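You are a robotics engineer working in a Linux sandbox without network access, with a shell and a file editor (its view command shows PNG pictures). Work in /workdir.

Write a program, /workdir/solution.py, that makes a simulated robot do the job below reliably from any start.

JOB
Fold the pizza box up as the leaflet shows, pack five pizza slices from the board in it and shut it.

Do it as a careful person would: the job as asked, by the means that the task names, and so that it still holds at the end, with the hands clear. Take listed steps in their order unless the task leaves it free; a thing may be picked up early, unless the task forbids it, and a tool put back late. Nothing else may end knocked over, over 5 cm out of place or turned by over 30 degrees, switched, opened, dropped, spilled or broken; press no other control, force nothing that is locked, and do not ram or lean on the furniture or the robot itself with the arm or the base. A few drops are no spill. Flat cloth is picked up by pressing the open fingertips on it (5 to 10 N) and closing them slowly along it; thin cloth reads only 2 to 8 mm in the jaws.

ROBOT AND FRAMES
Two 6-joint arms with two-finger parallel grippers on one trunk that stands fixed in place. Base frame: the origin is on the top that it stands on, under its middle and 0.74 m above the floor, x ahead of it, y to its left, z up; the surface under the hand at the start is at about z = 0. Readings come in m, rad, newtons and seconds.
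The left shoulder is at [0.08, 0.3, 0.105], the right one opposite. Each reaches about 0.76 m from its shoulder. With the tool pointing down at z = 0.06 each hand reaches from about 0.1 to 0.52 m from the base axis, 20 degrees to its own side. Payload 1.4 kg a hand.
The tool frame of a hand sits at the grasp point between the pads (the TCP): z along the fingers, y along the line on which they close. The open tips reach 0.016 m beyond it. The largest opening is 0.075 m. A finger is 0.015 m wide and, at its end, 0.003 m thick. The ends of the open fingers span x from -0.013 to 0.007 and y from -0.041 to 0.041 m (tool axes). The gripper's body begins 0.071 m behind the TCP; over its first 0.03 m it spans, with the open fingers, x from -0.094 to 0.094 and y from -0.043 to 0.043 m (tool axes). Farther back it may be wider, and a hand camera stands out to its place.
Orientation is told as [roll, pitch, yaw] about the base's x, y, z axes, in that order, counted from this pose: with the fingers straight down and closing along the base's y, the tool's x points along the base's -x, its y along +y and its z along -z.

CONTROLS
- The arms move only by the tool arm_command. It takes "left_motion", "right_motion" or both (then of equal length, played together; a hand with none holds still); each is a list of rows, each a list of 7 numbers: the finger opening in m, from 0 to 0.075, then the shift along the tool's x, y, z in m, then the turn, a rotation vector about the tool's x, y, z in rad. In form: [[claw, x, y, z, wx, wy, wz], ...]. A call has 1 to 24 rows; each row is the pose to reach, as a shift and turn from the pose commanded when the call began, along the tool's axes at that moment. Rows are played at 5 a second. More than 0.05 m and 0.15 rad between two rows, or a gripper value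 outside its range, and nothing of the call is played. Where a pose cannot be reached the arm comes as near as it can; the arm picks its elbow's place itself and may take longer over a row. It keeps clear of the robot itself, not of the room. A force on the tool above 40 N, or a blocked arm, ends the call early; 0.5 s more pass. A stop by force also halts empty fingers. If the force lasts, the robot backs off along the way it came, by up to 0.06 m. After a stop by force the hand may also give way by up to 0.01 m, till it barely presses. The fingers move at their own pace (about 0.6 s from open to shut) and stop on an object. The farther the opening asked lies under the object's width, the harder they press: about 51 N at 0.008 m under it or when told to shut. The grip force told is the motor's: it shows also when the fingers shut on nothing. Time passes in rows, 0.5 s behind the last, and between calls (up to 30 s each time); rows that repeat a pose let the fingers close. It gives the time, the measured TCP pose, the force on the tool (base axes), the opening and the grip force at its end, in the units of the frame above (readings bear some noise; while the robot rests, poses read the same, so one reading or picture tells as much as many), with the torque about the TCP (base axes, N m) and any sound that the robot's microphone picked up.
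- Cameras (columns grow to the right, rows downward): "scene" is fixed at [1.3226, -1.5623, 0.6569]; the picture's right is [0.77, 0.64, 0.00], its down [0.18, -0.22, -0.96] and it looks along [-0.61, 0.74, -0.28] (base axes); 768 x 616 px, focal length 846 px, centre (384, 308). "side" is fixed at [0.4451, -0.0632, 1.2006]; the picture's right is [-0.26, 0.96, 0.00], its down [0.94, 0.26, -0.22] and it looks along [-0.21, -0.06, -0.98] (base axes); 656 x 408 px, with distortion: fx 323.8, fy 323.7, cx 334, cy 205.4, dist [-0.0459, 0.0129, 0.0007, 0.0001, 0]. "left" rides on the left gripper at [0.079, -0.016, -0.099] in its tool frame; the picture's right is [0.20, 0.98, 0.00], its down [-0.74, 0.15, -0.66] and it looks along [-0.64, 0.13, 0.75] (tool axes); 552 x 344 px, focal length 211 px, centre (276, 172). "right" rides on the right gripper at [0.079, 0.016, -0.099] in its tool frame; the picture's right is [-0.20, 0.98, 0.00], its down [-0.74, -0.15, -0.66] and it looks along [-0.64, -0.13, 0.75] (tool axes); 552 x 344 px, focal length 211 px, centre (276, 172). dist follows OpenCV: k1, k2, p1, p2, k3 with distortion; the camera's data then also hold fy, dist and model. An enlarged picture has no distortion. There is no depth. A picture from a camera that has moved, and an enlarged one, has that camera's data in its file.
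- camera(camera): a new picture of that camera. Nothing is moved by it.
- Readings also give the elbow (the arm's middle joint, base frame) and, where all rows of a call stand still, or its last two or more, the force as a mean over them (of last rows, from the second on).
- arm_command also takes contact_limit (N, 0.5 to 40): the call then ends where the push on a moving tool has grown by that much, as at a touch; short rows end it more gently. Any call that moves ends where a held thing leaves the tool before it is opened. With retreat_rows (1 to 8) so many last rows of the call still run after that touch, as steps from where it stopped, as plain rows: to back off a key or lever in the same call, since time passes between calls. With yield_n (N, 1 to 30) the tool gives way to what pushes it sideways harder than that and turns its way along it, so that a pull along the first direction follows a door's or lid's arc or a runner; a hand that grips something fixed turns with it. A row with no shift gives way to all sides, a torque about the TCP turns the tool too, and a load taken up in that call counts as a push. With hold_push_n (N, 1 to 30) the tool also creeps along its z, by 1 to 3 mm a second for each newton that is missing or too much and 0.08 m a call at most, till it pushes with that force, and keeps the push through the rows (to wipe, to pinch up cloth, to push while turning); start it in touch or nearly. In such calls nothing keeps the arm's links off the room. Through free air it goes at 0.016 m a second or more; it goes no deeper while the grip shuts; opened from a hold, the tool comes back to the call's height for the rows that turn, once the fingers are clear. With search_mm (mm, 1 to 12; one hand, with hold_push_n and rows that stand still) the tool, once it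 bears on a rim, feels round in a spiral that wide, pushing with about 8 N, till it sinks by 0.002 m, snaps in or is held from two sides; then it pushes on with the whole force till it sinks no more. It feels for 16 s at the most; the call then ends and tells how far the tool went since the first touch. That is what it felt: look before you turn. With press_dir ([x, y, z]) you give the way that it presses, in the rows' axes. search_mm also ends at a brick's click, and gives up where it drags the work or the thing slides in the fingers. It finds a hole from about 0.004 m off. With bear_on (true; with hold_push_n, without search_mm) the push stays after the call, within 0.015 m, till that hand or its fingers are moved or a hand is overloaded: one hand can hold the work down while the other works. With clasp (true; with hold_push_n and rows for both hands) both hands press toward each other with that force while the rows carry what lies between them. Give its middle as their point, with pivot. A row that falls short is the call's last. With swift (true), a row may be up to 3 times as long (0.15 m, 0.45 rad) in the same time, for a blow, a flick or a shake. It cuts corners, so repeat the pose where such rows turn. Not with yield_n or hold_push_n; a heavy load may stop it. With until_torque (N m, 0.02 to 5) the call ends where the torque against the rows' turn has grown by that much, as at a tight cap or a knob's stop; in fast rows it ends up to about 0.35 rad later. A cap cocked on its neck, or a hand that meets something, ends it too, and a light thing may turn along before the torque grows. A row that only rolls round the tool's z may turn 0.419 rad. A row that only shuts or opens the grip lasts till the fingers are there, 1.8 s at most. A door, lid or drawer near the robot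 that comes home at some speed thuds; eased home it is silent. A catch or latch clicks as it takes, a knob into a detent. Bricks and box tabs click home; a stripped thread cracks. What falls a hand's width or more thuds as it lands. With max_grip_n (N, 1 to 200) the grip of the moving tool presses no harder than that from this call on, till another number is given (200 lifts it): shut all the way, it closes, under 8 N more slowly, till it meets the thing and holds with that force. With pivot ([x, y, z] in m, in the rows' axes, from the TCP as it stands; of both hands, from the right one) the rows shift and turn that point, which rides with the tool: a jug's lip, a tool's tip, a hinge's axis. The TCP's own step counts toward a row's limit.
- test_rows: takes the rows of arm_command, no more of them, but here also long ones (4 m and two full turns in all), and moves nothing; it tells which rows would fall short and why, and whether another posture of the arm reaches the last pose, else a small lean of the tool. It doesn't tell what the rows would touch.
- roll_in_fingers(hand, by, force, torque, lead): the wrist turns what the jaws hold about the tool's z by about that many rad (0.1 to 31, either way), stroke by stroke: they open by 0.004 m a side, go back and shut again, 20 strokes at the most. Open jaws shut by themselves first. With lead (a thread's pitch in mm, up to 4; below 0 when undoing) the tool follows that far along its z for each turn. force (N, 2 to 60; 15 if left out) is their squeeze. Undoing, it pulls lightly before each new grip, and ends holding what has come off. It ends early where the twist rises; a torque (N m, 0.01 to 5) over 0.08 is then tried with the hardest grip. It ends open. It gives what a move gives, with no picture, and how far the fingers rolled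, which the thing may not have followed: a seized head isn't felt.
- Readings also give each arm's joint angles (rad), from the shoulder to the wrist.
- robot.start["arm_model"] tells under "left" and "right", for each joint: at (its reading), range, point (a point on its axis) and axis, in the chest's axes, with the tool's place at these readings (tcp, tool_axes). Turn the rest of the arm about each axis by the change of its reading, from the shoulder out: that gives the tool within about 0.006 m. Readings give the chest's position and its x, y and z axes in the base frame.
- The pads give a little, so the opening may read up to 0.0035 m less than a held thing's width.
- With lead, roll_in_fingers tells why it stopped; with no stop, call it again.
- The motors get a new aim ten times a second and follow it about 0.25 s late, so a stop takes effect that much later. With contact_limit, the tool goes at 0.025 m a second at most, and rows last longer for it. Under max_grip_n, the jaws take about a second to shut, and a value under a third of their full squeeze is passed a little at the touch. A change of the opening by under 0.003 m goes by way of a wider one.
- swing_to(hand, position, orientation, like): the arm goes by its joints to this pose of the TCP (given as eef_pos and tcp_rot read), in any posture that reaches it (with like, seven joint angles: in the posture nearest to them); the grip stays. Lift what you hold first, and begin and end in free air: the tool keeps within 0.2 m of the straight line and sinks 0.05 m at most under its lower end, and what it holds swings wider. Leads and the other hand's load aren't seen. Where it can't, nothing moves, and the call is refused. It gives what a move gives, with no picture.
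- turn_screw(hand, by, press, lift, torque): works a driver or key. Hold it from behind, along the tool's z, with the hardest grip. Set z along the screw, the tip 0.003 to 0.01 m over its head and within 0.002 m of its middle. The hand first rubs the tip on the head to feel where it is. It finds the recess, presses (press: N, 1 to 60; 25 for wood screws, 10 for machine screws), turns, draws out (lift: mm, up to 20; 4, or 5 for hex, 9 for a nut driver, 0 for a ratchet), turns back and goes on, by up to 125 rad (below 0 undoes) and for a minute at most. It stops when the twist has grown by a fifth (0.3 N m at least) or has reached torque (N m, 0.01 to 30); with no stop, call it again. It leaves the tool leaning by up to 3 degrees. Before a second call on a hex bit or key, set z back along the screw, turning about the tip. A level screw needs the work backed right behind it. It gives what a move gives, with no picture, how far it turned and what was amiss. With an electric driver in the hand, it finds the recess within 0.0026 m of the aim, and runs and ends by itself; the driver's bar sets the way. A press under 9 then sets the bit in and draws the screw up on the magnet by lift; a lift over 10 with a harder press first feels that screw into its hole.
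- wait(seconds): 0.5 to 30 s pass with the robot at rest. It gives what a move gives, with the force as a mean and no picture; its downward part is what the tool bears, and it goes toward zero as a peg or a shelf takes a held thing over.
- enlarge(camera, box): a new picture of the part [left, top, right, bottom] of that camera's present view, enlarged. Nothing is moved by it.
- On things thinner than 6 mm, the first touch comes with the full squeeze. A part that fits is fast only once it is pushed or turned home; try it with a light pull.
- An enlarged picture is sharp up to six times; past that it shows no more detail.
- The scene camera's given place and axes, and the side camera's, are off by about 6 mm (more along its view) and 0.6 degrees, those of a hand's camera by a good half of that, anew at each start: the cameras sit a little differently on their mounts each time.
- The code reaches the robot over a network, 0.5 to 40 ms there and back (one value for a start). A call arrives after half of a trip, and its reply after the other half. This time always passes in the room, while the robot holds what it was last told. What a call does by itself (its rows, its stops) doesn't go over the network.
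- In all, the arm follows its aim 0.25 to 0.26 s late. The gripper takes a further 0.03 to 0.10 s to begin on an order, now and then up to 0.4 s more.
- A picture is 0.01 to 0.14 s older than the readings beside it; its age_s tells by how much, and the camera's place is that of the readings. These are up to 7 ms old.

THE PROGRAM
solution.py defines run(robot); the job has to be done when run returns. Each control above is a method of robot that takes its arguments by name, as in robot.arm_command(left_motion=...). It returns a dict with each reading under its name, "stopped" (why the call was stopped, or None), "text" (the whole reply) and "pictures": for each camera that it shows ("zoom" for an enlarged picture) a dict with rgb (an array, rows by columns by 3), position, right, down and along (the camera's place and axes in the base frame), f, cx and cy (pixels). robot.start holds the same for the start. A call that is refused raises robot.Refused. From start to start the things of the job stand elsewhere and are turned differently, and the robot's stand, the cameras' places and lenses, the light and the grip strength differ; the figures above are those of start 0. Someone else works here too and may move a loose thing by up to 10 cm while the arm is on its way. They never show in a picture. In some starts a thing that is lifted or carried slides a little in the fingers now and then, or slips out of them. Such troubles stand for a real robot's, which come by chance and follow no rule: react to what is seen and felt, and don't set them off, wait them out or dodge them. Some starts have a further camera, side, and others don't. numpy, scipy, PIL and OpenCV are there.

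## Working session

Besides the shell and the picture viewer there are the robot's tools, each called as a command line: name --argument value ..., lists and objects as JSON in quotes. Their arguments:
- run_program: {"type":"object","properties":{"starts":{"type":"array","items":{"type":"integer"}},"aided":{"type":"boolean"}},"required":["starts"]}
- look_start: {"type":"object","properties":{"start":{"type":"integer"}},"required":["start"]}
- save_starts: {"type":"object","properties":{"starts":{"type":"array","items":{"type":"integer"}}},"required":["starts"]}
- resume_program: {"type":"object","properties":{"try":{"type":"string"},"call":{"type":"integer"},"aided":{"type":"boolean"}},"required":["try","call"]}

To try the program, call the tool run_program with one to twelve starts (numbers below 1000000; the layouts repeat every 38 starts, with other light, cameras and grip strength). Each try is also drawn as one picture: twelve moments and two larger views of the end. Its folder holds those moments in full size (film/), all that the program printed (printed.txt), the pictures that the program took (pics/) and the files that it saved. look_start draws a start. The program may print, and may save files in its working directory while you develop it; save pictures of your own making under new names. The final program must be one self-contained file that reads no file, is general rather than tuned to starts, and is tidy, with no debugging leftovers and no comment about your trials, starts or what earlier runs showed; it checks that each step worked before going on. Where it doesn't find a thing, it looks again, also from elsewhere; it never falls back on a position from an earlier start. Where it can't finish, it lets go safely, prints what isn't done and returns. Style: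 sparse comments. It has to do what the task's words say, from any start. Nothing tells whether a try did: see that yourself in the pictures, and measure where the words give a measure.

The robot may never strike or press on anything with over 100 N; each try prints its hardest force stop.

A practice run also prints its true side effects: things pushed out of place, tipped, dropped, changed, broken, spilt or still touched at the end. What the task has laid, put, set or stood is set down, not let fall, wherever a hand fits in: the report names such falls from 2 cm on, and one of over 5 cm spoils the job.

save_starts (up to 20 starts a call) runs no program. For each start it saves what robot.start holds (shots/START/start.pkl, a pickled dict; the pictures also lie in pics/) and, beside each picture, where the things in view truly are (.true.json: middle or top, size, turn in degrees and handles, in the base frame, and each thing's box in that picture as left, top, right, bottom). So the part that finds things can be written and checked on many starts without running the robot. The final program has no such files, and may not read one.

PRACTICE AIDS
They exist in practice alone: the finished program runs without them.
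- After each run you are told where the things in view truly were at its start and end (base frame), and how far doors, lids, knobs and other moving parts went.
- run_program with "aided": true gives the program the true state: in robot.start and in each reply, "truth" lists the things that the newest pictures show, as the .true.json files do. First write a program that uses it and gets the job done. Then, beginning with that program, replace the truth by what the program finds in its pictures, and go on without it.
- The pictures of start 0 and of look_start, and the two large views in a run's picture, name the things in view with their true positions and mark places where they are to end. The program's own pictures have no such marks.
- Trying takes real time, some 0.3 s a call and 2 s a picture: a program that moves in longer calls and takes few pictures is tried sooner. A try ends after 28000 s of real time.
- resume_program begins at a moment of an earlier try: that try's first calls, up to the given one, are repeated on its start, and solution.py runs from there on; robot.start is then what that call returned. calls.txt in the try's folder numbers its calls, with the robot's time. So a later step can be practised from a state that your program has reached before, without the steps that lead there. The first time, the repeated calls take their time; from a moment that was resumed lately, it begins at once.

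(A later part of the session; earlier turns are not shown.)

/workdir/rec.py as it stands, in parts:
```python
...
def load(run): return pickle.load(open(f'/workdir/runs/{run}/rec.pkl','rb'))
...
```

```bash
cd /workdir; cat src/world.py
```

```text
def nudge(x):
    return pose(x[:3], turn(x[3:6], 1.0))


def read_pose(reply, hand):
    return pose(reply[hand + '_eef_pos'], Rotation.from_euler('xyz', reply[hand + '_tcp_rot']).as_matrix() @ DOWN)


def read_joints(reply, hand):
    return np.array(reply[hand + '_joint angles'])[[0, 1, 3, 4, 5, 6]]


def weight_torques(chain, q):
    F = chain.frames(q)
    p = [apply(T, a) for T, a in zip(F, chain.point)]
    tool = F[-1] @ chain.home
    loads = [(1, 1.3, (p[1] + p[2]) / 2), (2, 0.9, (p[2] + p[3]) / 2), (3, 0.45, p[4]),
             (4, 0.4, apply(tool, (-0.044, 0, -0.16))), (5, 0.6, apply(tool, (-0.035, 0, -0.085)))]
    tau = np.zeros(6)
    for j in range(1, 6):
        arm = sum(m * (c - p[j]) for link, m, c in loads if link >= j)
        a = F[j][:3, :3] @ chain.axis[j]
        tau[j] = 9.81 * (arm[0] * a[1] - arm[1] * a[0])
    return tau


class View:
    """One picture, with the robot's readings at that time."""

    def __init__(self, camera, picture, reply):
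        self.camera, self.reply = camera, reply
        self.rgb = picture['rgb']
        self.f, self.centre = picture['f'], vec(picture['cx'], picture['cy']) - 0.5
        if 'dist' in picture:
            K = np.array([[self.f, 0, self.centre[0]], [0, picture.get('fy', self.f), self.centre[1]], [0, 0, 1]])
            K2 = K.copy()
            K2[1, 1] = self.f
            self.rgb = cv2.undistort(self.rgb, K, np.array(picture['dist'], float), None, K2)
        u, _, vt = np.linalg.svd(np.column_stack([picture['right'], picture['down'], picture['along']]))
        self.told = pose(picture['position'], u @ vt)
        self.log = np.log(self.rgb.astype(np.float32) + 12)
        self.gray = self.log.mean(2)
        self.size = vec(*self.gray.shape[::-1])
        self.slip = np.zeros(6)
        self.hidden = None

    def project(self, eye, points):
        q = (points - eye[:3, 3]) @ eye[:3, :3]
        return q[..., :2] / np.maximum(q[..., 2:], 1e-3) * self.f + self.centre, q[..., 2]

    def within(self, uv, margin=0):
        return ((uv > margin) & (uv < self.size - 1 - margin)).all(-1)

    def sample(self, image, uv, outside=np.nan):
        uv = np.clip(uv, -1e4, 1e4).astype(np.float32)
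        return cv2.remap(image, uv[..., 0], uv[..., 1], cv2.INTER_LINEAR, borderValue=(outside,) * 4)


class World:
    """A running estimate of the box's place and folds, and of the errors of the arms and cameras."""

    ARM = [0.005] * 3 + [0.015] * 3 + [0.015] * 3 + [0.05] * 3 + [0.002, 0.003, 0.006, 0.004] + [0.004] * 2
    LENS = [0.003] * 3 + [0.005] * 3
    FIXED = [0.01] * 3 + [0.012] * 3
    SLIP = vec(0.0005, 0.0005, 0.0005, 0.002, 0.002, 0.002)

    def __init__(self, start):
        self.chain = {h: Chain(start, h) for h in HANDS}
        parts = {'box': [0.0] * 6, 'folds': [0.0] * len(FOLDS), 'scene': self.FIXED, 'side': self.FIXED}
        for h in HANDS:
            parts[h + ' arm'], parts[h] = self.ARM, self.LENS
        ends = np.cumsum([len(p) for p in parts.values()])
        self.part = {k: np.arange(e - len(p), e) for (k, p), e in zip(parts.items(), ends)}
        self.x = np.zeros(ends[-1])
        self.P = np.diag(np.concatenate(list(parts.values())) ** 2)

    def box(self, x=None):
        b = (self.x if x is None else x)[self.part['box']]
        return flat_pose(b[0], b[1], b[2]) @ nudge([0, 0, b[3], b[4], b[5], 0])

    def folds(self, x=None):
        return dict(zip(FOLDS, (self.x if x is None else x)[self.part['folds']]))

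    def fold(self, name):
        return self.x[self.index(name)]

    def index(self, name):
        return self.part['folds'][FOLDS.index(name)]

    def assume(self, i, value, spread):
        self.x[i] = value
        self.P[i, :] = self.P[:, i] = 0
        self.P[i, i] = np.square(spread)

    def put_box(self, T, shift=0.01, twist=0.03):
        self.assume(self.part['box'], [T[0, 3], T[1, 3], yaw_of(T), 0, 0, 0], [shift, shift, twist, 0, 0, 0])

    def loosen(self, shift, twist):
        i = self.part['box'][:3]
        self.P[i, i] += np.square([shift, shift, twist])

    def joint_error(self, hand, tau, x):
        e = x[self.part[hand + ' arm']]
        d = e[6:12].copy()
        d[1:5] += e[12:16] * (tau[1:5] - (6, 3.5, 0, 0))
        d[3:5] += e[16:18] * np.tanh(tau[3:5] / 0.05)
        return d

    def tool(self, hand, reply, x=None, tau=None):
        """Where the tool truly is at these readings."""
        x = self.x if x is None else x
        chain, q = self.chain[hand], read_joints(reply, hand)
        tau = weight_torques(chain, q) if tau is None else tau
        true = nudge(x[self.part[hand + ' arm']]) @ chain.forward(q + self.joint_error(hand, tau, x))
        return true @ inv(chain.forward(q)) @ read_pose(reply, hand)

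    def felt(self, hand, reply, spot, height, spread):
        """Takes in that this spot of the tool bears on something of known height."""
        z = apply(self.tool(hand, reply), spot)[2]
        J = np.zeros(len(self.x))
        for i in self.part[hand + ' arm']:
            x = self.x.copy()
            x[i] += 1e-5
            J[i] = (apply(self.tool(hand, reply, x), spot)[2] - z) / 1e-5
        gain = self.P @ J / (J @ self.P @ J + spread ** 2)
        self.x = self.x + gain * (height - z)
        self.P = self.P - np.outer(gain, J @ self.P)

    def motor_joints(self, hand, Ts):
        """The joint readings at which the tool truly is at these poses."""
        chain = self.chain[hand]
        q = chain.joints(inv(nudge(self.x[self.part[hand + ' arm']])) @ np.asarray(Ts))[0]
        return np.array([a - self.joint_error(hand, weight_torques(chain, a), self.x) for a in q])

    def reach(self, hand, Ts):
        """The posture at each of these true poses, and the room that the arm has there."""
        error = self.joint_error(hand, vec(0, 6, 3.5, 0, 0, 0), self.x)
        q, room = self.chain[hand].joints(Ts, error)
        return q + error, room

    def eye(self, view, x=None, slip=None):
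        x = self.x if x is None else x
        slip = view.slip if slip is None else slip
        error = nudge(x[self.part[view.camera]])
        if view.camera not in HANDS:
            return view.told @ error @ nudge(slip * 0.2)
        mount = inv(read_pose(view.reply, view.camera)) @ view.told
        return self.tool(view.camera, view.reply, x) @ nudge(slip) @ mount @ error

    def robot_mask(self, view):
        eye = self.eye(view)
        hulls = [capsule_hull(*c) for c in POST]
        for h in HANDS:
            tool = self.tool(h, view.reply)
            pieces = finger_pieces(view.reply[h + '_width']) + [RAIL]
            capsules = arm_capsules(self.chain[h], read_joints(view.reply, h))
            if h == view.camera:
                capsules = capsules[:3]
            else:
                pieces += [MOTOR, MOUNT]
            hulls += [apply(tool, p) for p in pieces] + [capsule_hull(*c) for c in capsules]
        mask = np.zeros(view.gray.shape, np.uint8)
        for points in hulls:
            depth = (points - eye[:3, 3]) @ eye[:3, 2] - 0.02
            front, behind = np.nonzero(depth > 0)[0], np.nonzero(depth <= 0)[0]
            if not len(front):
                continue
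            cuts = [points[i] + (points[j] - points[i]) * depth[i] / (depth[i] - depth[j]) for i in front for j in behind]
            uv = view.project(eye, np.array(list(points[front]) + cuts))[0]
            cv2.fillConvexPoly(mask, cv2.convexHull(np.clip(uv, -2e4, 2e4).astype(np.int32)), 1)
        return cv2.dilate(mask, np.ones((7, 7), np.uint8)).astype(np.float32)

    def frames(self, x=None):
        box = self.box(x)
        return np.array([box @ T for T in panel_frames(self.folds(x)).values()])

    def marks(self, view, x=None):
        """The edge points that this view should show."""
        x = self.x if x is None else x
        eye, frames = self.eye(view, x), self.frames(x)
        local = np.einsum('pji,pj->pi', frames[:, :3, :3], eye[:3, 3] - frames[:, :3, 3])
        seen_from = local[MARK_PANEL]
        upper = seen_from[:, 2] > THICK / 2
        place = np.column_stack([MARK_XY, np.where(upper, THICK, 0.0)])
        ray = seen_from - place
        length = np.linalg.norm(ray, axis=1)
        R = frames[MARK_PANEL, :3, :3]
        points = np.einsum('nij,nj->ni', R, place) + frames[MARK_PANEL, :3, 3]
        angle = np.abs(x[self.part['folds']])[MARK_FOLD]
        crease = MARK_FOLD >= 0
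        ridge = crease & (angle < 0.2)
        keep = ~crease | (ridge & upper & (MARK_PANEL == MARK_FOLD + 1)) | (crease & ~upper & (angle > 0.9))
        keep &= np.abs(ray[:, 2]) > 0.1 * length
        uv, depth = view.project(eye, points)
        keep &= (depth > 0.03) & view.within(uv, -20)
        index = np.nonzero(keep)[0]
        clear = np.ones(len(index), bool)
        for i, name in enumerate(NAMES):
            p = (points[index] - frames[i, :3, 3]) @ frames[i, :3, :3]
            a, b = p[:, 2] - THICK / 2, local[i, 2] - THICK / 2
            through = np.nonzero((a * b < 0) & (MARK_PANEL[index] != i))[0]
            s = (a[through] / (a[through] - b))[:, None]
            clear[through[inside(PANELS[name]['outline'], p[through, :2] * (1 - s) + local[i, :2] * s)]] = False
        index = index[clear]
        out = np.einsum('nij,nj->ni', R[index, :, :2], MARK_NORMAL[index])
        along = view.project(eye, points[index] + 0.001 * np.cross(R[index, :, 2], out))[0] - uv[index]
        across = view.project(eye, points[index] + 0.001 * out)[0] - uv[index]
        scale = np.linalg.norm(along, axis=1) + 1e-9
        normal = along[:, ::-1] * (1, -1) / scale[:, None]
        width = (across * normal).sum(1)
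        band = (ray[index, :2] * MARK_NORMAL[index]).sum(1) / length[index] * THICK * view.f / depth[index]
        return dict(index=index, place=place[index], uv=uv[index], normal=normal * np.sign(width)[:, None], width=np.abs(width),
                    weight=np.minimum(1, scale), ridge=ridge[index], cut=~crease[index], band=band)

    def evidence(self, view, m, reach):
        """How much each place across each mark looks like that edge, in half pixels; and where it can't be seen."""
        if view.hidden is None:
            view.hidden = self.robot_mask(view)
        pad = 24
        steps = np.arange(-2 * reach - pad, 2 * reach + pad + 1) / 2
        line = m['uv'][:, None] + m['normal'][:, None] * steps[:, None]
        along = m['normal'][:, None, ::-1] * (1, -1)
        profile = np.mean([view.sample(view.gray, line + k * along) for k in (-2, 0, 2)], 0)
        blind = ndimage.maximum_filter1d(np.isnan(profile) | (view.sample(view.hidden, line, 1) > 0), 7)
        profile = np.nan_to_num(profile, nan=4.0)
        slope = 2 * ndimage.gaussian_filter1d(profile, 1.5, order=1)
        rising = np.where(m['cut'] & (m['band'] > 1), 0.0, np.where(m['cut'], 0.6, 0.8))[:, None]
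        strength = np.maximum(np.tanh(-slope / 0.09), rising * np.tanh(slope / 0.09)) ** 2
        peak = np.abs(slope)
        for sigma, rows in ((2.5, m['width'] < 0.9), (4.5, (m['width'] >= 0.9) & (m['width'] < 1.6)), (7.0, m['width'] >= 1.6)):
            rows = rows & m['ridge']
            dip = ndimage.gaussian_filter1d(profile[rows] - profile[rows].mean(1, keepdims=True), sigma, order=2) * sigma ** 2
            even = np.abs(ndimage.gaussian_filter1d(profile[rows], sigma, order=1) * sigma) < 0.04
            strength[rows] = 0.5 * np.tanh(np.maximum(dip, 0) / 0.02) ** 2 * (dip < 0.07) * even
            peak[rows] = dip
        strength *= (peak >= np.roll(peak, 1, 1)) & (peak > np.roll(peak, -1, 1)) & ~blind
        return strength[:, pad:-pad], blind[:, pad:-pad]

    def slopes(self, view, m):
        """How far each mark moves across its edge per unit of each unknown, and of the view's own slip."""
        def pixels(frames, eye):
            T = frames[MARK_PANEL[m['index']]]
            points = np.einsum('nij,nj->ni', T[:, :3, :3], m['place']) + T[:, :3, 3]
            return (view.project(eye, points)[0] * m['normal']).sum(1)

        frames, eye = self.frames(), self.eye(view)
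        now = pixels(frames, eye)
        J = np.zeros((len(now), len(self.x) + 6))
        shape = np.r_[self.part['box'], self.part['folds']]
        for i in np.r_[shape, self.part[view.camera], self.part.get(view.camera + ' arm', [])].astype(int):
            if self.P[i, i] > 0:
                x = self.x.copy()
                x[i] += 1e-5
                J[:, i] = ((pixels(self.frames(x), eye) if i in shape else pixels(frames, self.eye(view, x))) - now) / 1e-5
        for i, d in enumerate(np.eye(6)):
            J[:, len(self.x) + i] = (pixels(frames, self.eye(view, slip=view.slip + 1e-5 * d)) - now) / 1e-5
        return J

    def fit(self, views):
        """Moves the estimate to where the pictures show the card's edges. Gives the share of them found."""
        n, x0 = len(self.x), self.x.copy()
        value, basis = np.linalg.eigh(self.P)
        root = linalg.block_diag((basis * np.sqrt(np.maximum(value, 0)))[:, value > 1e-14], *[np.diag(self.SLIP)] * len(views))
        z = np.zeros(root.shape[1])
        rng = np.random.default_rng(0)
        for stage, most in enumerate((70, 12, 5)):
            sets = [(k, v, m) for k, v in enumerate(views) for m in [self.marks(v)] if len(m['index']) > 5]
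            if not sets:
                self.x = x0
                return 0.0
            rows = []
            for k, v, m in sets:
                J = self.slopes(v, m)
                rows.append(J[:, :n] @ root[:n] + J[:, n:] @ root[n + 6 * k:n + 6 * k + 6])
            A = np.vstack(rows)
            spread = np.percentile(np.linalg.norm(A, axis=1), 90)
            reach = int(np.clip(3 * spread, 5, most))
            strength, blind = (np.vstack(a) for a in zip(*[self.evidence(v, m, reach) for _, v, m in sets]))
            weight = np.concatenate([m['weight'] for _, _, m in sets])
            u, s, vt = np.linalg.svd(A, full_matrices=False)
            vt = vt[s > 0.05]
            tries = 1 if stage == 2 else int(np.clip(2 * reach, 8, 120))
            start = rng.normal(size=(tries, len(vt))) * min(0.9, reach / spread / 3)
            start[0] = 0
            step, H, found, at = self.climb(A @ vt.T, strength, weight, reach, vt @ z, start)
            z = z + vt.T @ step
            self.x = x0 + root[:n] @ z
            for k, v in enumerate(views):
                v.slip = root[n + 6 * k:n + 6 * k + 6] @ z
        weight = weight * ~blind[np.arange(len(at)), at] * np.concatenate([m['cut'] for _, _, m in sets])
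        share = (weight * found).sum() / (weight.sum() + 5)
        if share < 0.3:
            self.x = x0
            for v in views:
                v.slip = np.zeros(6)
        else:
            gain = root[:n] @ vt.T
            self.P = self.P - gain @ (np.eye(len(H)) - np.linalg.inv(H)) @ gain.T
        return share

    @staticmethod
    def climb(A, strength, weight, reach, z, steps):
        places = np.arange(-2 * reach, 2 * reach + 1) / 2
        rows = np.arange(len(A))
        for blur in np.geomspace(max(1.2, reach / 5), 0.9 if reach < 8 else 1.5, 4):
            kernel = np.exp(-0.5 * (np.arange(-int(6 * blur), int(6 * blur) + 1) / 2 / blur) ** 2)
            mass = ndimage.correlate1d(strength, kernel, mode='constant')
            moment = ndimage.correlate1d(strength * places, kernel, mode='constant')
            for _ in range(4):
                at = np.clip(np.round(2 * (steps @ A.T + reach)).astype(int), 0, len(places) - 1)
                a = mass[rows, at]
                pull = weight * a / (a + 0.15) * 0.25 / blur ** 2
                H = (A.T * pull[:, None].astype(np.float32)) @ A + np.eye(A.shape[1])
                steps = np.linalg.solve(H, ((pull * moment[rows, at] / (a + 1e-9)) @ A - z)[..., None])[..., 0]
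            score = 0.5 * (weight * np.minimum(a, 1)).sum(1) - 0.5 * ((z + steps) ** 2).sum(1)
            order = np.argsort(-score)[:max(3, len(steps) // 2)]
            steps = steps[order]
        best = order[0]
        return steps[0], H[best], np.minimum(a[best], 1), at[best]
```

```bash
cd /workdir; cat src/dev.py; cat brief.py rec.py
```

```text
import pickle, time
T0 = time.time()
LOG = open('log.txt', 'w')
np.set_printoptions(suppress=True, precision=1, linewidth=200)
SHORT = {'front wall': 'front', 'wall top': 'rim', 'inner wall': 'inner', 'back wall': 'back', 'lid': 'lid', 'lid flap': 'flap',
         'left side': 'side-', 'right side': 'side+', 'left front ear': 'ear-', 'right front ear': 'ear+',
         'left back ear': 'heel-', 'right back ear': 'heel+', 'left lid wing': 'wing-', 'right lid wing': 'wing+'}
TRUTH = dict(folds={}, seen=set(), box=None, slices=[], board=None)
RECORD = []


def log(*a):
    print(*a, file=LOG, flush=True)


def note(reply):
    if not reply.get('truth'):
        return
    TRUTH['seen'] = set()
    TRUTH['slices'] = []
    for t in reply['truth']:
        n = t['name'].replace('pizza box ', '')
        if n in SHORT:
            TRUTH['folds'][SHORT[n]] = t['now']; TRUTH['seen'].add(SHORT[n])
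        elif n == 'pizza box':
            TRUTH['box'] = t
        elif n == 'pizza slice':
            TRUTH['slices'].append(t)
        elif n == 'board':
            TRUTH['board'] = t


_call = Rig.call


COUNT = [0]
SAID = set()


def _logged(self, name, **args):
    r = _call(self, name, **args)
    COUNT[0] += 1
    note(r)
    if 'left_eef_pos' in r:
        RECORD.append(dict(name=name, args=args, reply={k: v for k, v in r.items() if k not in ('pictures', 'text')}))
    if r.get('stopped'):
        log('   stopped:', r['stopped'][:110])
    for line in r['text'].split('\n'):
        if line.strip() and not line.startswith(('time', 'left_', 'right_', 'chest', 'truth', 'left joints allow', 'right joints allow')) and name not in ('camera', 'enlarge') and line[:40] not in SAID:
            log('   TEXT', line[:250])
            if 'short' not in line and 'sound' not in line and 'click' not in line:
                SAID.add(line[:40])
    return r


Rig.call = _logged


def true_box():
    b = TRUTH['box']
    return flat_pose(b['centre'][0], b['centre'][1], rad(b['yaw'] - 90))


def show(g, h, tag=''):
    b = TRUTH['box']
    T = g.tool(h); B = g.world.box()
    w = g.now[h + '_width']
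    tips = [apply(inv(B) @ T, (0, s * w / 2, TIP)) * 1000 for s in (1, -1)]
    e = np.degrees(rotvec(T[:3, :3] @ g.aim[h].T[:3, :3].T))
    ang = ' '.join(f"{k}={v:.0f}" for k, v in sorted(TRUTH['folds'].items()) if abs(v - SHOWN.get(k, 0)) > 1.5)
    SHOWN.update({k: v for k, v in TRUTH['folds'].items() if abs(v - SHOWN.get(k, 0)) > 1.5})
    f = lambda a: ','.join(f'{x:.0f}' for x in a)
    box = f" box={f(vec(*b['centre']) * 1000)} {b['yaw'] - 90:.0f} t{b['tilt']}" if b else ''
    log(f"{tag} {h[0]} tip={f((tips[0] + tips[1]) / 2)} w={w * 1000:.0f} e={f(e)} F={f(g.now[h + '_force'])} g={g.now[h + '_gripper_force']:.0f}" + (box if box != SHOWN.get('box') else '') + ' ' + ang)
    SHOWN['box'] = box


SHOWN = {}


def outward(g, h, p, lean=0, roll=0, side=0):
    d = p[:2] - g.world.chain[h].base
    return turn(Z, math.atan2(d[1], d[0])) @ turn(Y, -rad(lean)) @ turn(X, rad(side)) @ turn(Z, rad(roll)) @ DOWN


def calibrate0(g, h, spots):
    w = g.world
    for p, yaw, lean in spots:
        p = apply(w.box(), p)
        T = tip_pose(p, outward(g, h, p, lean[0], yaw, lean[1]))
        g.make_room(other(h), arm_balls(w.chain[h], g.posture(h, T), OPEN))
        g.travel(h, Step(T, OPEN)); g.move(h, g.aim[h], rest=1)
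        v = g.view(h); s = w.fit([v])
        log('cal', h, round(s, 2), w.x[:3] * [1e3, 1e3, 57.3], w.x[w.part[h]][:3] * 1e3)


def true_site():
    b = TRUTH['board']
    return Site(flat_pose(0.11, -0.2, 0), vec(0.39, 0.65), flat_pose(*b['centre'][:2], rad(b['yaw'])),
                [pose(vec(*t['centre']) - 0.01 * Z, turn(Z, rad(t['yaw']))) for t in TRUTH['slices']])


def true_angles():
    return {n: TRUTH['folds'].get(n, 0.0) for n in FOLDS}


VIEWS = []
_view = Rig.view


def _kept(self, camera, around=None, half=0.3):
    v = _view(self, camera, around, half)
    VIEWS.append(dict(camera=camera, rgb=v.rgb, f=v.f, centre=v.centre, told=v.told, call=COUNT[0], job=getattr(self, 'job_name', None),
                      reply={k: a for k, a in self.now.items() if k not in ('pictures', 'text')}, x=self.world.x.copy(), P=self.world.P.copy(),
                      truth=pickle.loads(pickle.dumps(TRUTH))))
    return v


Rig.view = _kept


def dump(g):
    pickle.dump(_plain(dict(views=VIEWS, record=RECORD, start=dict(g.robot.start))), open('rec.pkl', 'wb'))
    log(f'real {time.time() - T0:.0f} sim {g.now["time"]:.0f} cpu {time.process_time():.0f}')


def variant(tag, options):
    import os
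    for i in range(99):
        try:
            os.close(os.open(f'/tmp/variant_{tag}_{i}', os.O_CREAT | os.O_EXCL))
            break
        except FileExistsError:
            pass
    OPT.update(options[i % len(options)])
    log('variant', i, OPT, os.getcwd())


def true_look(g, h):
    w = g.world
    g.move(h, g.aim[h])
    view = g.view(h)
    g.view('scene', w.box()[:3, 3] + 0.03 * Z, 0.3)
    b = true_box()
    if np.linalg.norm(b[:2, 3] + (0.003, 0.004) - w.x[:2]) > 0.012 or abs(wrap(yaw_of(b) - w.x[2])) > 0.07:
        w.put_box(shifted(b, vec(0.003, 0.004, 0)))
    w.loosen(0.008, 0.04)
    for k, v in true_angles().items():
        w.assume(w.index(k), rad(v), 0.04 if abs(v) > 1 else 0)
    share = w.fit([view])
    b = TRUTH['box']
    log('   fit', round(share, 2), 'err', (w.x[:2] - b['centre'][:2]) * 1e3, round(deg(wrap(w.x[2] - rad(b['yaw'] - 90))), 1))


_play = Hands.play


def _shown(self, hand, move, box):
    _play(self, hand, move, box)
    show(self, hand, ' ')
    if SNAP and self.job_name[0] in SNAP:
        self.view('scene', box[:3, 3] + 0.04 * Z, 0.25)


Hands.play = _shown
_take = Hands.take_hold


def _taken(self, hand, *a):
    _take(self, hand, *a)
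    show(self, hand, '  hold')


Hands.take_hold = _taken
SNAP = set()
SKIP = set()
TRIED = []


def work(g, until=None, most=40):
    h, snags = 'right', 0
    for _ in range(most):
        jobs = [j for j in coming_jobs(true_angles()) if j.name not in SKIP]
        if not jobs or jobs[0].name == until or (jobs[0].rank > 3 and true_angles()['inner'] + true_angles()['rim'] < 160):
            return
        t = time.process_time()
        ready = ready_jobs(jobs)
        choice = g.choose(ready)
        try:
            if choice:
                job, h = choice[:2]
                g.job_name = job.name
                TRIED.append(job.name)
                if TRIED.count(job.name) >= {'lock': 2, 'press': 3, 'shut': 2, 'raise': 3}.get(job.name[0], 4):
                    SKIP.add(job.name)
                log(f'# {job.name} {h} cost {choice[2].cost:.1f} call {COUNT[0]} t={g.now["time"]:.0f} cpu {time.process_time() - t:.1f}')
                g.perform(*choice)
            else:
                h = g.relocate(jobs, ready)
                log(f'# drag {h}', g.world.x[:3] * [1e3, 1e3, 57.3], f'cpu {time.process_time() - t:.1f}')
        except Snag as e:
            log('SNAG', e)
            snags += 1
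            if 'no place' in str(e):
                SKIP.add(ready[0].name)
            if snags > 7:
                return
            g.view('scene', g.world.box()[:3, 3] + 0.03 * Z, 0.25)
            for k in HANDS:
                T = g.tool(k)
                if T[2, 3] < 0.09:
                    jaw = min(OPEN, g.width(k) + 0.02)
                    g.rebase(k, jaw)
                    try:
                        g.move(k, Step(T, jaw), Step(T, jaw), Step(shifted(T, -0.04 * T[:3, 2] + 0.03 * Z), jaw))
                    except Snag as e:
                        log('SNAG2', e)
            g.holding = None
        true_look(g, h)


def checkpoint(g, tag, extra=None):
    robot, g.robot = g.robot, None
    g.here = None
    g.now = dict(g.now)
    pickle.dump(_plain((g, dict(robot.start), TRUTH, COUNT[0], extra)), open(f'ck_{tag}.pkl', 'wb'))
    g.robot = robot
    log(f'== checkpoint {tag} at call {COUNT[0]} real {time.time() - T0:.0f}')


def _plain(o):
    if isinstance(o, dict):
        return {k: _plain(v) for k, v in o.items()}
    if isinstance(o, (list, tuple)):
        return (list if isinstance(o, list) else tuple)(_plain(v) for v in o)
    if type(o).__name__ in globals() and hasattr(o, '__dict__') and isinstance(globals()[type(o).__name__], type):
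        return {'__class__': type(o).__name__, **_plain(o.__dict__)}
    return o


def _built(o):
    if isinstance(o, dict):
        d = {k: _built(v) for k, v in o.items() if k != '__class__'}
        if '__class__' in o:
            x = object.__new__(globals()[o['__class__']])
            x.__dict__.update(d)
            return x
        return d
    if isinstance(o, (list, tuple)):
        return type(o)(_built(v) for v in o)
    return o


def restore(robot, path):
    g, start, truth, COUNT[0], extra = _built(pickle.load(open('/workdir/runs/' + path, 'rb')))
    TRUTH.update(truth)
    g.robot = robot
    g.world.chain = {h: Chain(start, h) for h in HANDS}
    return g if extra is None else (g, extra)


import sys,re,glob
for d in sorted(glob.glob(f'/workdir/runs/{sys.argv[1]}_*')):
    L=open(d+'/log.txt').read().split('\n')
    print('==',d.split('_')[-1],L[0][:90] if L[0].startswith('variant') else '')
    out=[]; st={}; peak={}
    def flush():
        if out and peak: out[-1]+=' '+','.join(f'{k}{peak[k]}>{st[k]}' if peak[k]!=st[k] else f'{k}{st[k]}' for k in peak if abs(peak[k]-b0.get(k,0))>9 or abs(st[k]-b0.get(k,0))>5)
    b0={}
    for l in L:
        if l.startswith('#'):
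            flush(); peak={}; b0=dict(st)
            m=re.match(r"# \('(\w+)', '?([\w+-]+)'?\) (\w)",l)
            out.append(f'{m[1]} {m[2]} {m[3]}:' if m else re.sub(r'\s+',' ',l[2:].split('cpu')[0]))
        elif l.startswith('SNAG') and out: out[-1]+=' SNAG('+(re.search(r'\d+ N',l) or re.search(r'(?<=SNAG).{0,26}',l))[0].strip()+')'
        elif l.startswith('real'): out.append(l)
        elif ' tip=' in l:
            for k,v in re.findall(r' ([a-z]{3,5}[+-]?)=(-?\d+)(?= |$)',l):
                st[k]=int(v); peak[k]=max(peak.get(k,-99),int(v))
    print(' | '.join(out))
import sys,pickle,cv2,numpy as np
def load(run): return pickle.load(open(f'/workdir/runs/{run}/rec.pkl','rb'))
if __name__=='__main__':
    r=load(sys.argv[1]); a,b=int(sys.argv[2]),int(sys.argv[3]); cam=sys.argv[4] if len(sys.argv)>4 else 'scene'
    cols=int(sys.argv[5]) if len(sys.argv)>5 else 3
    W=1440//cols
    t=[]
    for v in r['views']:
        if a<=v['call']<=b and (cam=='all' or v['camera']==cam or (cam=='hand' and v['camera'] in('left','right'))):
            im=cv2.resize(v['rgb'],(W,int(W*0.75)),interpolation=cv2.INTER_AREA).copy(); cv2.putText(im,f"{v['call']} {v['job']}",(4,16),0,0.5,(255,255,0),1); t.append(im)
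    while len(t)%cols: t.append(t[0]*0)
    cv2.imwrite('/workdir/pics/m.png',np.vstack([np.hstack(t[i:i+cols]) for i in range(0,len(t),cols)])[...,::-1])
```

```bash
cd /workdir; python3 brief.py 034 | cut -c1-1500; ls pics | head -80; ls runs | tail -12
```

```text
== start1 variant 0 {} /workdir/runs/034_start1
pry side+ r: side+11 | pry side+ r: side+58>35 | pry side- r: side-10 | pry side- r: side-54>31 | press side+ r: side+139>75 | press side+ r: side+138>79 | press side+ r: side+138>81 | press side- r: side-125>69 | press side- r: side-138>78 | press side- r: side-139>80 | turn heel+ l: heel+144>76 | turn ear- r: ear-125>65,side-90 | drag right [ 270.3 -148.1 103.9]  | turn heel- r: side-88>81,heel-143>76 | turn ear+ r: ear+144>76 | pry inner r: rim13 | raise front l: front10 | raise front l: ear-139>77,front105>54,rim25>15,ear+145,side+68,side-65 | lock front l: ear+167>162,front128,rim92>83,side+66>24 | lock front l: | real 973 sim 536 cpu 156
== start115 variant 2 {'side': (87, 165), 'flap': (82, 160), 'wing': (86, 165), 'shove': 13} /workdir/
pry side+ r: side+16 | pry side+ r: side+82>39 | pry side- r: side-10 | pry side- r: side-55>28 | press side+ r: side+140>76 | press side+ r: side+141>81 | press side+ r: side+141>82 | press side- r: side-77>40 | press side- r: side-135>72 | press side- r: side-139>79 | turn heel+ l: heel+144>76 | turn ear+ l: ear+144>76 | turn ear- r: ear-124>65 | turn heel- r: heel-95>48 | finish heel- r: heel-143>75 | pry inner r: rim13 | drag right [ 281.4 -171.1 101.3]  | raise front l: side-80>77,front8 | raise front l: ear-134>75,front103>54,rim27>16,side+81>69,ear+144,side-66 | lock front l: ear+156>66,front141>107,rim32>18,side+54>15 | lock front l: SNAG(no place for the box) | real 1018 sim 568 cpu 157
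== start153 variant 3 {'curl': 5, 'scoop': 10, 'reach': 0.025, 'wing': (70, 140)} /workdir/runs/034_st
pry side+ r:  | pry side+ r: side+56>29 | pry side- r: side-48>19 | pry side- r: side-70>36 | press side- r: side-134>73 | press side- r: side-137>78 | press side- r: side-137>90 | drag right [ 326. -145.9 33.6]  | press side+ r: side-80,side+88>41 | press side+ r: side+140>76 | press side+ r: side+138>79 | turn heel- r: heel-144>76 | turn heel+ r: heel+124>65 | turn ear+ l: ear+69>34,side-90 | drag right [ 263. -162.4 92.8]  | finish ear+ l: side-80,ear+142>75 | turn ear- r: ear-141>75 | pry inner r: rim10 | raise front l: | raise front l: | raise front l:  | lock front l: | lock front l: | real 1030 sim 574 cpu 161
== start39 variant 4 {'curl': 18, 'crush': 35, 'flap': (55, 115), 'wing': (86, 165)} /workdir/runs/03
pry side+ r:  | pry side+ r: side+22 | pry side+ r: side+96>46 | pry side- r: side-15 | pry side- r: side-63>31 | press side+ r: side+140>77 | press side+ r: side+137>79 | press side+ r: side+137>80 | press side- r: side-128>71 | press side- r: side-137>78 | press side- r: side-134>78 | turn heel+ l: heel+145>76 | turn ear+ l: ear+145>76 | turn ear- r: ear-124>65,side-89 | drag right [ 271.5 -154.9 104. ]  | turn heel- r: side-87>79,heel-141>75 | pry inner r: rim8 | pry inner r: inner10>0,rim42>18 | pry inner r: rim59>29 | raise front l: front31>22,rim51>34 | raise front l: ear-117>68,front98>46,rim41,side-74>69,ear+130,side+74 | lock front l: SNAG(41 N) front96,inner8,rim62 | lock front l: SNAG(41 N) | real 988 sim 564 cpu 155
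== start77 variant 1 {'curl': 18, 'flap': (55, 115), 'shove': 7, 'back': 5} /workdir/runs/034_start77
pry side+ r:  | pry side+ r: side+26 | pry side+ r: side+104>50 | pry side- r: side-20 | pry side- r: side-69>35 | press side+ r: side+141>77 | press side+ r: side+136>78 | press side+ r: side+137>79 | press side- r: side-135>73 | press side- r: side-138>79 | press side- r: side-136>80 | turn heel+ l: heel+144>76 | turn ear- r: ear-124>65,side-90 | drag right [ 275.4 -169.2 101.1]  | turn heel- r: side-88>80,heel-143>76 | turn ear+ r: ear+143>76 | pry inner r: rim10 | pry inner r: rim46>22 | raise front l: front99>48,rim44>24,side-78>67,ear+129,ear-117>68,side+72 | lock front l: ear+170>114,front122>88,rim105>59,side+67>60 | lock front l: SNAG(43 N) | real 992 sim 540 cpu 152
all_scene0.png
all_scene1.png
all_side0.png
all_side1.png
f01.png
f04.png
f06.png
f07.png
f08.png
f09.png
f10.png
f11.png
f12.png
f13.png
f14.png
f15.png
f16.png
f17.png
f18.png
f19.png
f20.png
f21.png
f22.png
f23.png
f24.png
f25.png
f26.png
f27.png
f28.png
f29.png
f30.png
f31.png
f32.png
f33.png
leaf.png
m.png
rect.npy
tops.png
033_start115
033_start153
033_start191
033_start229
033_start267
033_start39
033_start77
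034_start1
034_start115
034_start153
034_start39
034_start77
```

View /workdir/pics/leaf.png

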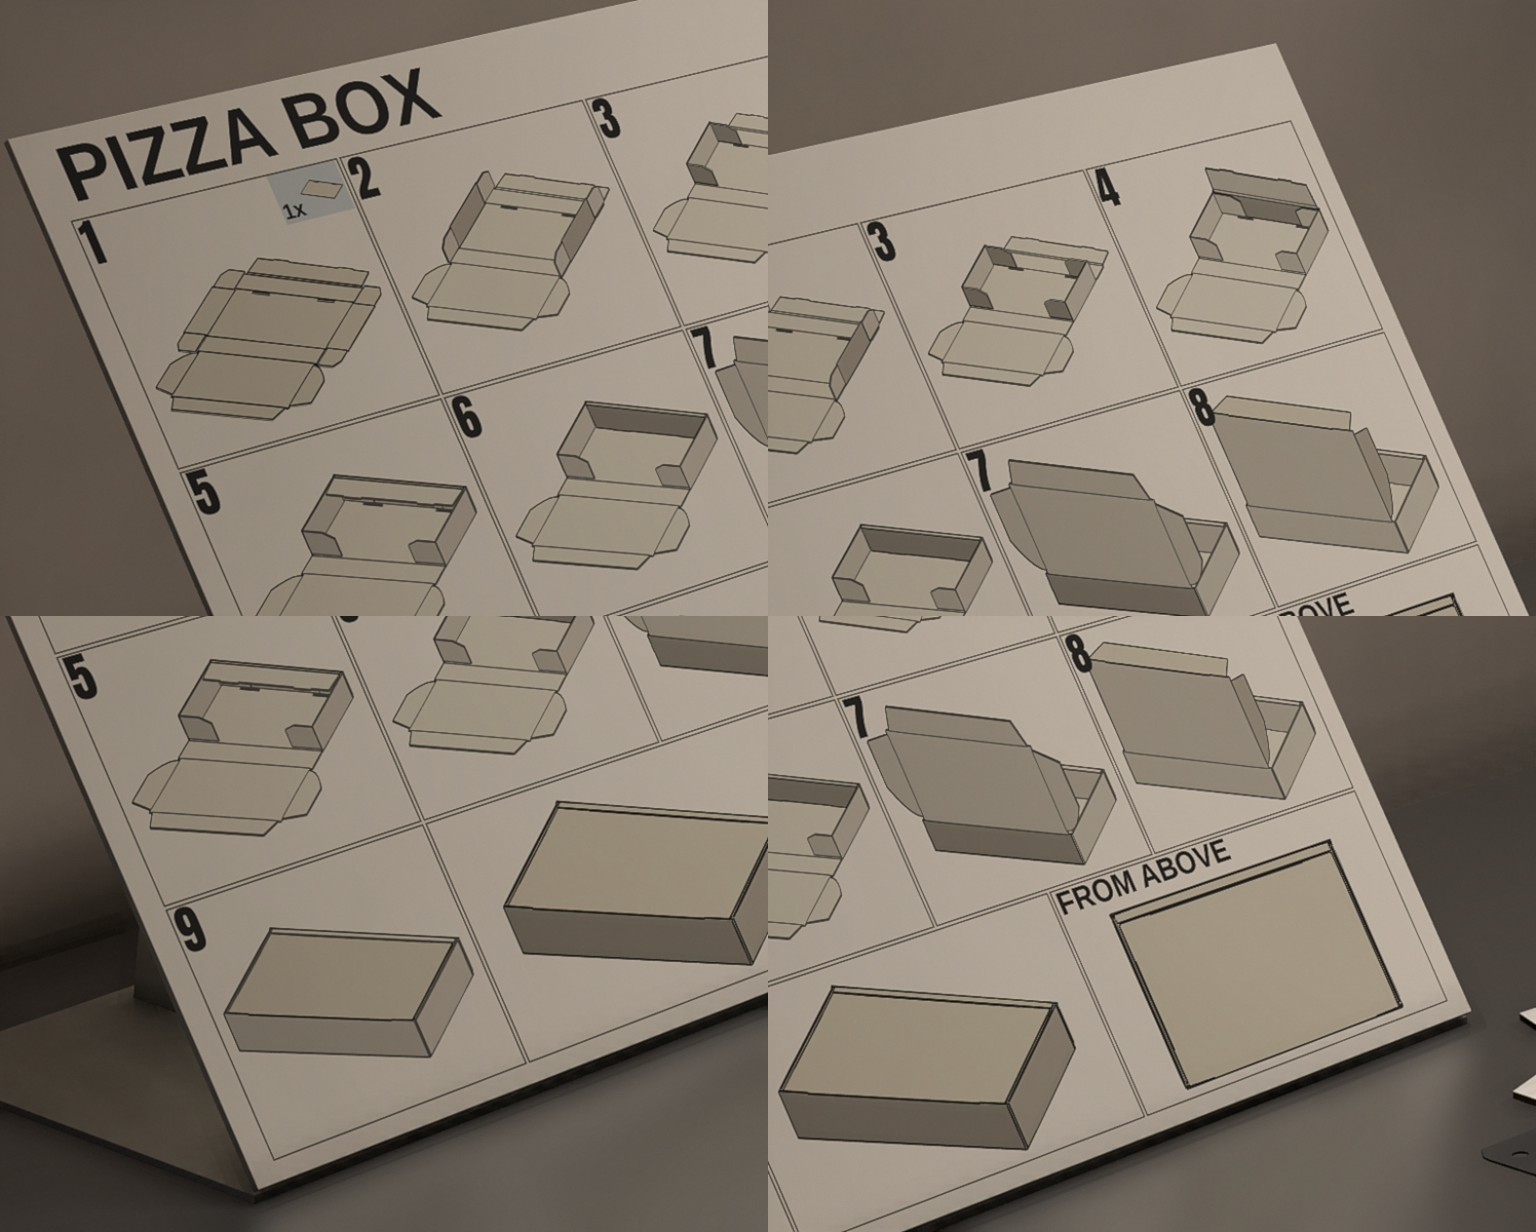

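```bash
cd /workdir; grep -A9 "'raise'\|'lock'" runs/034_start77/log.txt | cut -c1-200 | head -60; python3 - <<'E'
import pickle
r=pickle.load(open('runs/034_start77/rec.pkl','rb'))
print([(v['call'],v['camera'],v['job']) for v in r['views'] if v['job'] and v['job'][0] in('raise','lock')])
E
```

```text
# ('raise', 'front') left cost 0.0 call 204 t=457 cpu 1.2
  hold r tip=-43,-6,2 w=0 e=0,-0,0 F=4,0,13 g=42 
  l tip=205,1,-2 w=0 e=0,0,0 F=2,4,14 g=39 
  l tip=124,-5,72 w=0 e=-5,-2,-1 F=-3,6,-2 g=40 box=274,-202,2 -265 t0 front=30 inner=8 rim=44 side-=78
  l tip=58,-3,56 w=0 e=-7,-2,-1 F=-2,9,1 g=40 box=275,-205,2 -265 t0 ear+=129 ear-=117 front=99 inner=1 rim=28 side-=67
  l tip=152,-4,81 w=0 e=-0,-0,1 F=1,-1,-2 g=40 ear-=68 front=48 rim=24 side+=72
   fit 0.31 err [1.5 5.6] 1.0
# ('lock', 'front') left cost 0.0 call 221 t=483 cpu 1.5
  hold r tip=-109,4,1 w=0 e=-0,0,-0 F=1,-1,17 g=42 box=275,-204,2 -265 t0 ear+=76
  l tip=178,35,54 w=56 e=0,0,-0 F=0,0,1 g=0 
  l tip=76,38,48 w=56 e=0,1,-1 F=-2,7,2 g=0 ear+=128 front=99 inner=6 rim=44
  l tip=60,38,37 w=41 e=-1,1,-1 F=-2,6,10 g=0 ear+=154 front=107 inner=9 rim=62 side+=67
  l tip=53,38,31 w=33 e=-3,0,-1 F=-2,5,14 g=10 ear+=161 front=113 rim=79 side+=57
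  l tip=54,33,29 w=10 e=-5,-2,-0 F=-3,6,26 g=55 box=275,-205,2 -265 t0 ear+=170 front=122 inner=-5 rim=105 side+=44
  l tip=71,33,69 w=34 e=-1,-1,-0 F=-1,5,-0 g=0 ear+=114 front=88 inner=1 rim=59 side+=60
   fit 0.54 err [2.6 6.6] 1.1
# ('lock', 'front') left cost 0.0 call 242 t=522 cpu 0.3
  l tip=118,36,53 w=56 e=0,0,-0 F=1,0,2 g=0 ear+=99 ear-=98 front=70 rim=56
  l tip=68,38,52 w=56 e=-1,0,-1 F=1,3,1 g=0 ear+=116 front=93 side+=68
  l tip=56,39,43 w=42 e=-1,0,-1 F=-4,13,20 g=0 ear+=133 front=98 inner=6 rim=60 side+=74
  l tip=57,36,41 w=36 e=-3,-1,-0 F=-8,15,31 g=14 ear+=135 rim=62
   stopped: stopped in row 3 (left hand): the force on the tool passed its limit at 43 N (the readings are from after the 
   TEXT stops so far: 1, the hardest at 43 N
   TEXT stopped in row 3 (left hand): the force on the tool passed its limit at 43 N (the readings are from after the stop); the commanded pose is now the measured one
SNAG stopped in row 3 (left hand): the force on the tool passed its limit at 43 N (the readings are from after the stop); the commanded pose is now the measured one
   fit 0.68 err [2.5 4.6] 1.3
[(212, 'scene', ('raise', 'front')), (214, 'scene', ('raise', 'front')), (216, 'scene', ('raise', 'front')), (218, 'scene', ('raise', 'front')), (220, 'left', ('raise', 'front')), (221, 'scene', ('raise', 'front')), (229, 'scene', ('lock', 'front')), (231, 'scene', ('lock', 'front')), (233, 'scene', ('lock', 'front')), (235, 'scene', ('lock', 'front')), (237, 'scene', ('lock', 'front')), (239, 'scene', ('lock', 'front')), (241, 'left', ('lock', 'front')), (242, 'scene', ('lock', 'front')), (245, 'scene', ('lock', 'front')), (247, 'scene', ('lock', 'front')), (249, 'scene', ('lock', 'front')), (251, 'scene', ('lock', 'front')), (253, 'scene', ('lock', 'front')), (257, 'left',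 ('lock', 'front')), (258, 'scene', ('lock', 'front'))]
```

```bash
cd /workdir; python3 rec.py 034_start77 212 251 scene 4
```

```text
(no output)
```

View /workdir/pics/m.png

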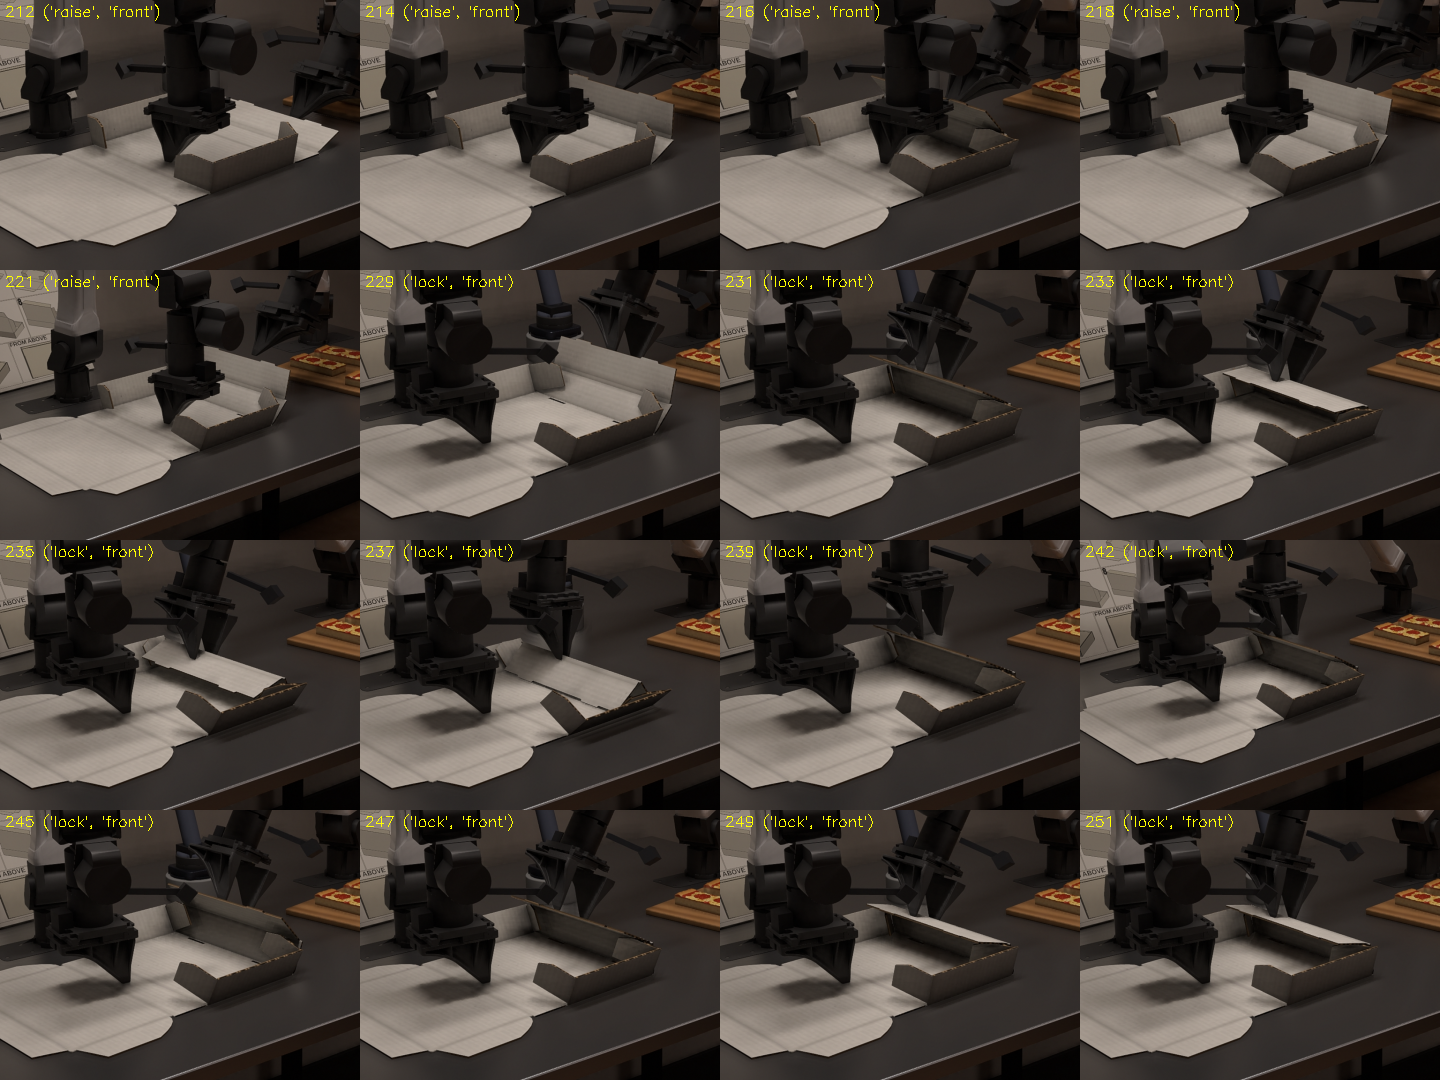

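```bash
cd /workdir; ls runs | grep 032; for d in runs/032_*; do echo == $d; grep -A12 "'lock'" $d/log.txt | cut -c1-170 | head -26; done
```

```text
032_start1
032_start115
032_start153
032_start39
032_start77
== runs/032_start1
== runs/032_start115
== runs/032_start153
# ('lock', 'front') left cost 0.0 call 204 t=370 cpu 1.2
  hold r tip=-47,8,2 w=0 e=0,0,0 F=-2,-4,17 g=40 
  l tip=98,-31,24 w=75 e=0,0,-0 F=0,1,1 g=0 
  l tip=50,-35,64 w=75 e=1,-0,-1 F=-4,7,-5 g=0 box=254,-135,8 -258 t4 back=4 ear-=85 front=77 side+=72 side-=66
  l tip=67,-38,51 w=53 e=3,-1,-1 F=1,4,0 g=29 box=256,-138,3 -259 t1 back=1 ear-=77 front=63 inner=66 rim=20 side-=68
  l tip=62,-36,37 w=51 e=-1,-0,-2 F=-0,13,28 g=46 box=256,-138,2 -259 t0 ear-=92 front=74 inner=80 rim=7
  l tip=61,-35,32 w=51 e=-4,-1,-2 F=0,10,33 g=45 box=256,-138,1 -259 t0 ear-=100 front=79
  l tip=60,-34,32 w=51 e=-5,-1,-2 F=2,2,26 g=44 ear-=107 front=83 inner=83 side-=72
  l tip=61,-37,62 w=50 e=-3,-1,-1 F=-1,3,-9 g=52 box=257,-135,13 -258 t8 back=8 ear-=96 front=75 inner=88 rim=5 side+=74
   fit 0.15 err [-1.   3.4] 0.7
# ('lock', 'front') left cost 0.0 call 227 t=404 cpu 0.6
  l tip=86,9,53 w=75 e=4,2,-1 F=-0,9,9 g=0 box=256,-134,2 -258 t0 back=0 ear-=66 front=29 inner=65 rim=40
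  l tip=30,3,83 w=75 e=-5,-0,-1 F=-4,5,4 g=0 box=256,-135,2 -258 t0 ear+=102 ear-=101 front=88 inner=53 rim=30 side+=77
  l tip=32,-0,81 w=49 e=-7,-2,-0 F=0,-1,4 g=0 ear+=89 ear-=88 front=82 inner=58 rim=28
  l tip=23,4,54 w=42 e=-11,-0,-0 F=-0,5,25 g=0 box=256,-135,1 -258 t0 ear+=104 ear-=102 front=92 inner=69 rim=25 side+=81
  l tip=34,4,40 w=15 e=-11,0,0 F=0,7,30 g=0 inner=76 side+=83
  l tip=48,2,24 w=0 e=-7,-0,0 F=-0,-2,8 g=43 box=256,-135,2 -258 t0 ear+=89 ear-=89 front=88 inner=95 rim=43 side+=85
  l tip=63,-2,62 w=30 e=-2,-0,0 F=-0,1,0 g=0 box=256,-129,2 -257 t0 ear+=81 ear-=81 front=61 inner=68 rim=33 side+=78
   fit 0.56 err [-0.2  4.1] 0.5
# ('pry', 'flap') right cost 0.0 call 245 t=419 cpu 0.2
  r tip=-294,-2,-0 w=75 e=0,0,0 F=2,2,14 g=0 ear+=78 ear-=77 front=54 inner=66 side+=76 side-=75
  r tip=-288,-3,0 w=57 e=0,-1,0 F=0,-3,7 g=7 
  r tip=-268,-4,14 w=34 e=3,0,1 F=0,-1,14 g=0 box=253,-122,2 -257 t0 flap=19
== runs/032_start39
# ('lock', 'front') left cost 0.0 call 217 t=389 cpu 1.2
  hold r tip=-47,2,3 w=0 e=0,0,0 F=1,-3,17 g=39 
  l tip=98,35,23 w=75 e=1,0,-0 F=-0,0,2 g=0 
  l tip=48,35,66 w=75 e=0,-0,-0 F=0,11,-6 g=0 box=271,-147,8 -261 t5 back=5 ear+=85 ear-=88 front=78 side+=72
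  l tip=67,35,52 w=53 e=2,1,1 F=0,5,-0 g=33 box=271,-148,5 -261 t2 back=2 ear+=78 ear-=77 front=60 inner=66 rim=25
  l tip=63,36,34 w=51 e=-0,0,1 F=-5,10,26 g=46 box=271,-148,1 -261 t0 back=0 ear+=93 ear-=96 front=74 inner=79 rim=12
  l tip=62,36,29 w=51 e=-4,-0,1 F=-4,8,32 g=46 ear+=102 ear-=105 front=80 inner=80 rim=11
  l tip=61,34,30 w=50 e=-4,-1,2 F=-2,0,24 g=51 ear+=109 ear-=112 front=85 inner=87 rim=4 side+=74
  l tip=59,34,61 w=49 e=-3,-1,1 F=0,2,-1 g=48 box=272,-148,14 -262 t9 back=9 ear+=93 ear-=98 front=74 inner=92
   fit 0.1 err [1.3 4. ] 1.4
# ('lock', 'front') left cost 0.0 call 239 t=414 cpu 0.1
  l tip=89,36,49 w=75 e=4,1,1 F=-2,6,7 g=0 box=272,-147,2 -262 t0 back=0 ear+=76 ear-=65 front=32 inner=51 rim=20 side-=73
  l tip=74,35,61 w=75 e=6,1,2 F=-8,19,21 g=0 front=50 rim=32
  l tip=46,35,71 w=50 e=-3,-1,-1 F=-2,4,7 g=1 ear+=127 front=98 inner=42 rim=27
  l tip=36,37,47 w=42 e=-6,-1,-1 F=-7,9,29 g=0 box=272,-147,1 -262 t0 ear+=162 front=113 inner=34 rim=56 side+=60
  l tip=37,37,33 w=14 e=-9,-1,-1 F=-6,5,27 g=0 ear+=165 front=127 inner=36 rim=54 side+=40
  l tip=45,35,32 w=0 e=-7,-2,-1 F=-5,-1,24 g=42 front=130 rim=52 side+=32
  l tip=67,35,66 w=30 e=-1,-0,-1 F=-1,3,-1 g=0 box=272,-147,2 -262 t0 ear+=115 front=87 inner=48 rim=27 side+=53
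   fit 0.46 err [2.  5.2] 1.5
SNAG no place for the box
   fit 0.74 err [1.5 2.5] 1.1
SNAG no place for the box
real 787 sim 439 cpu 65
== runs/032_start77
```

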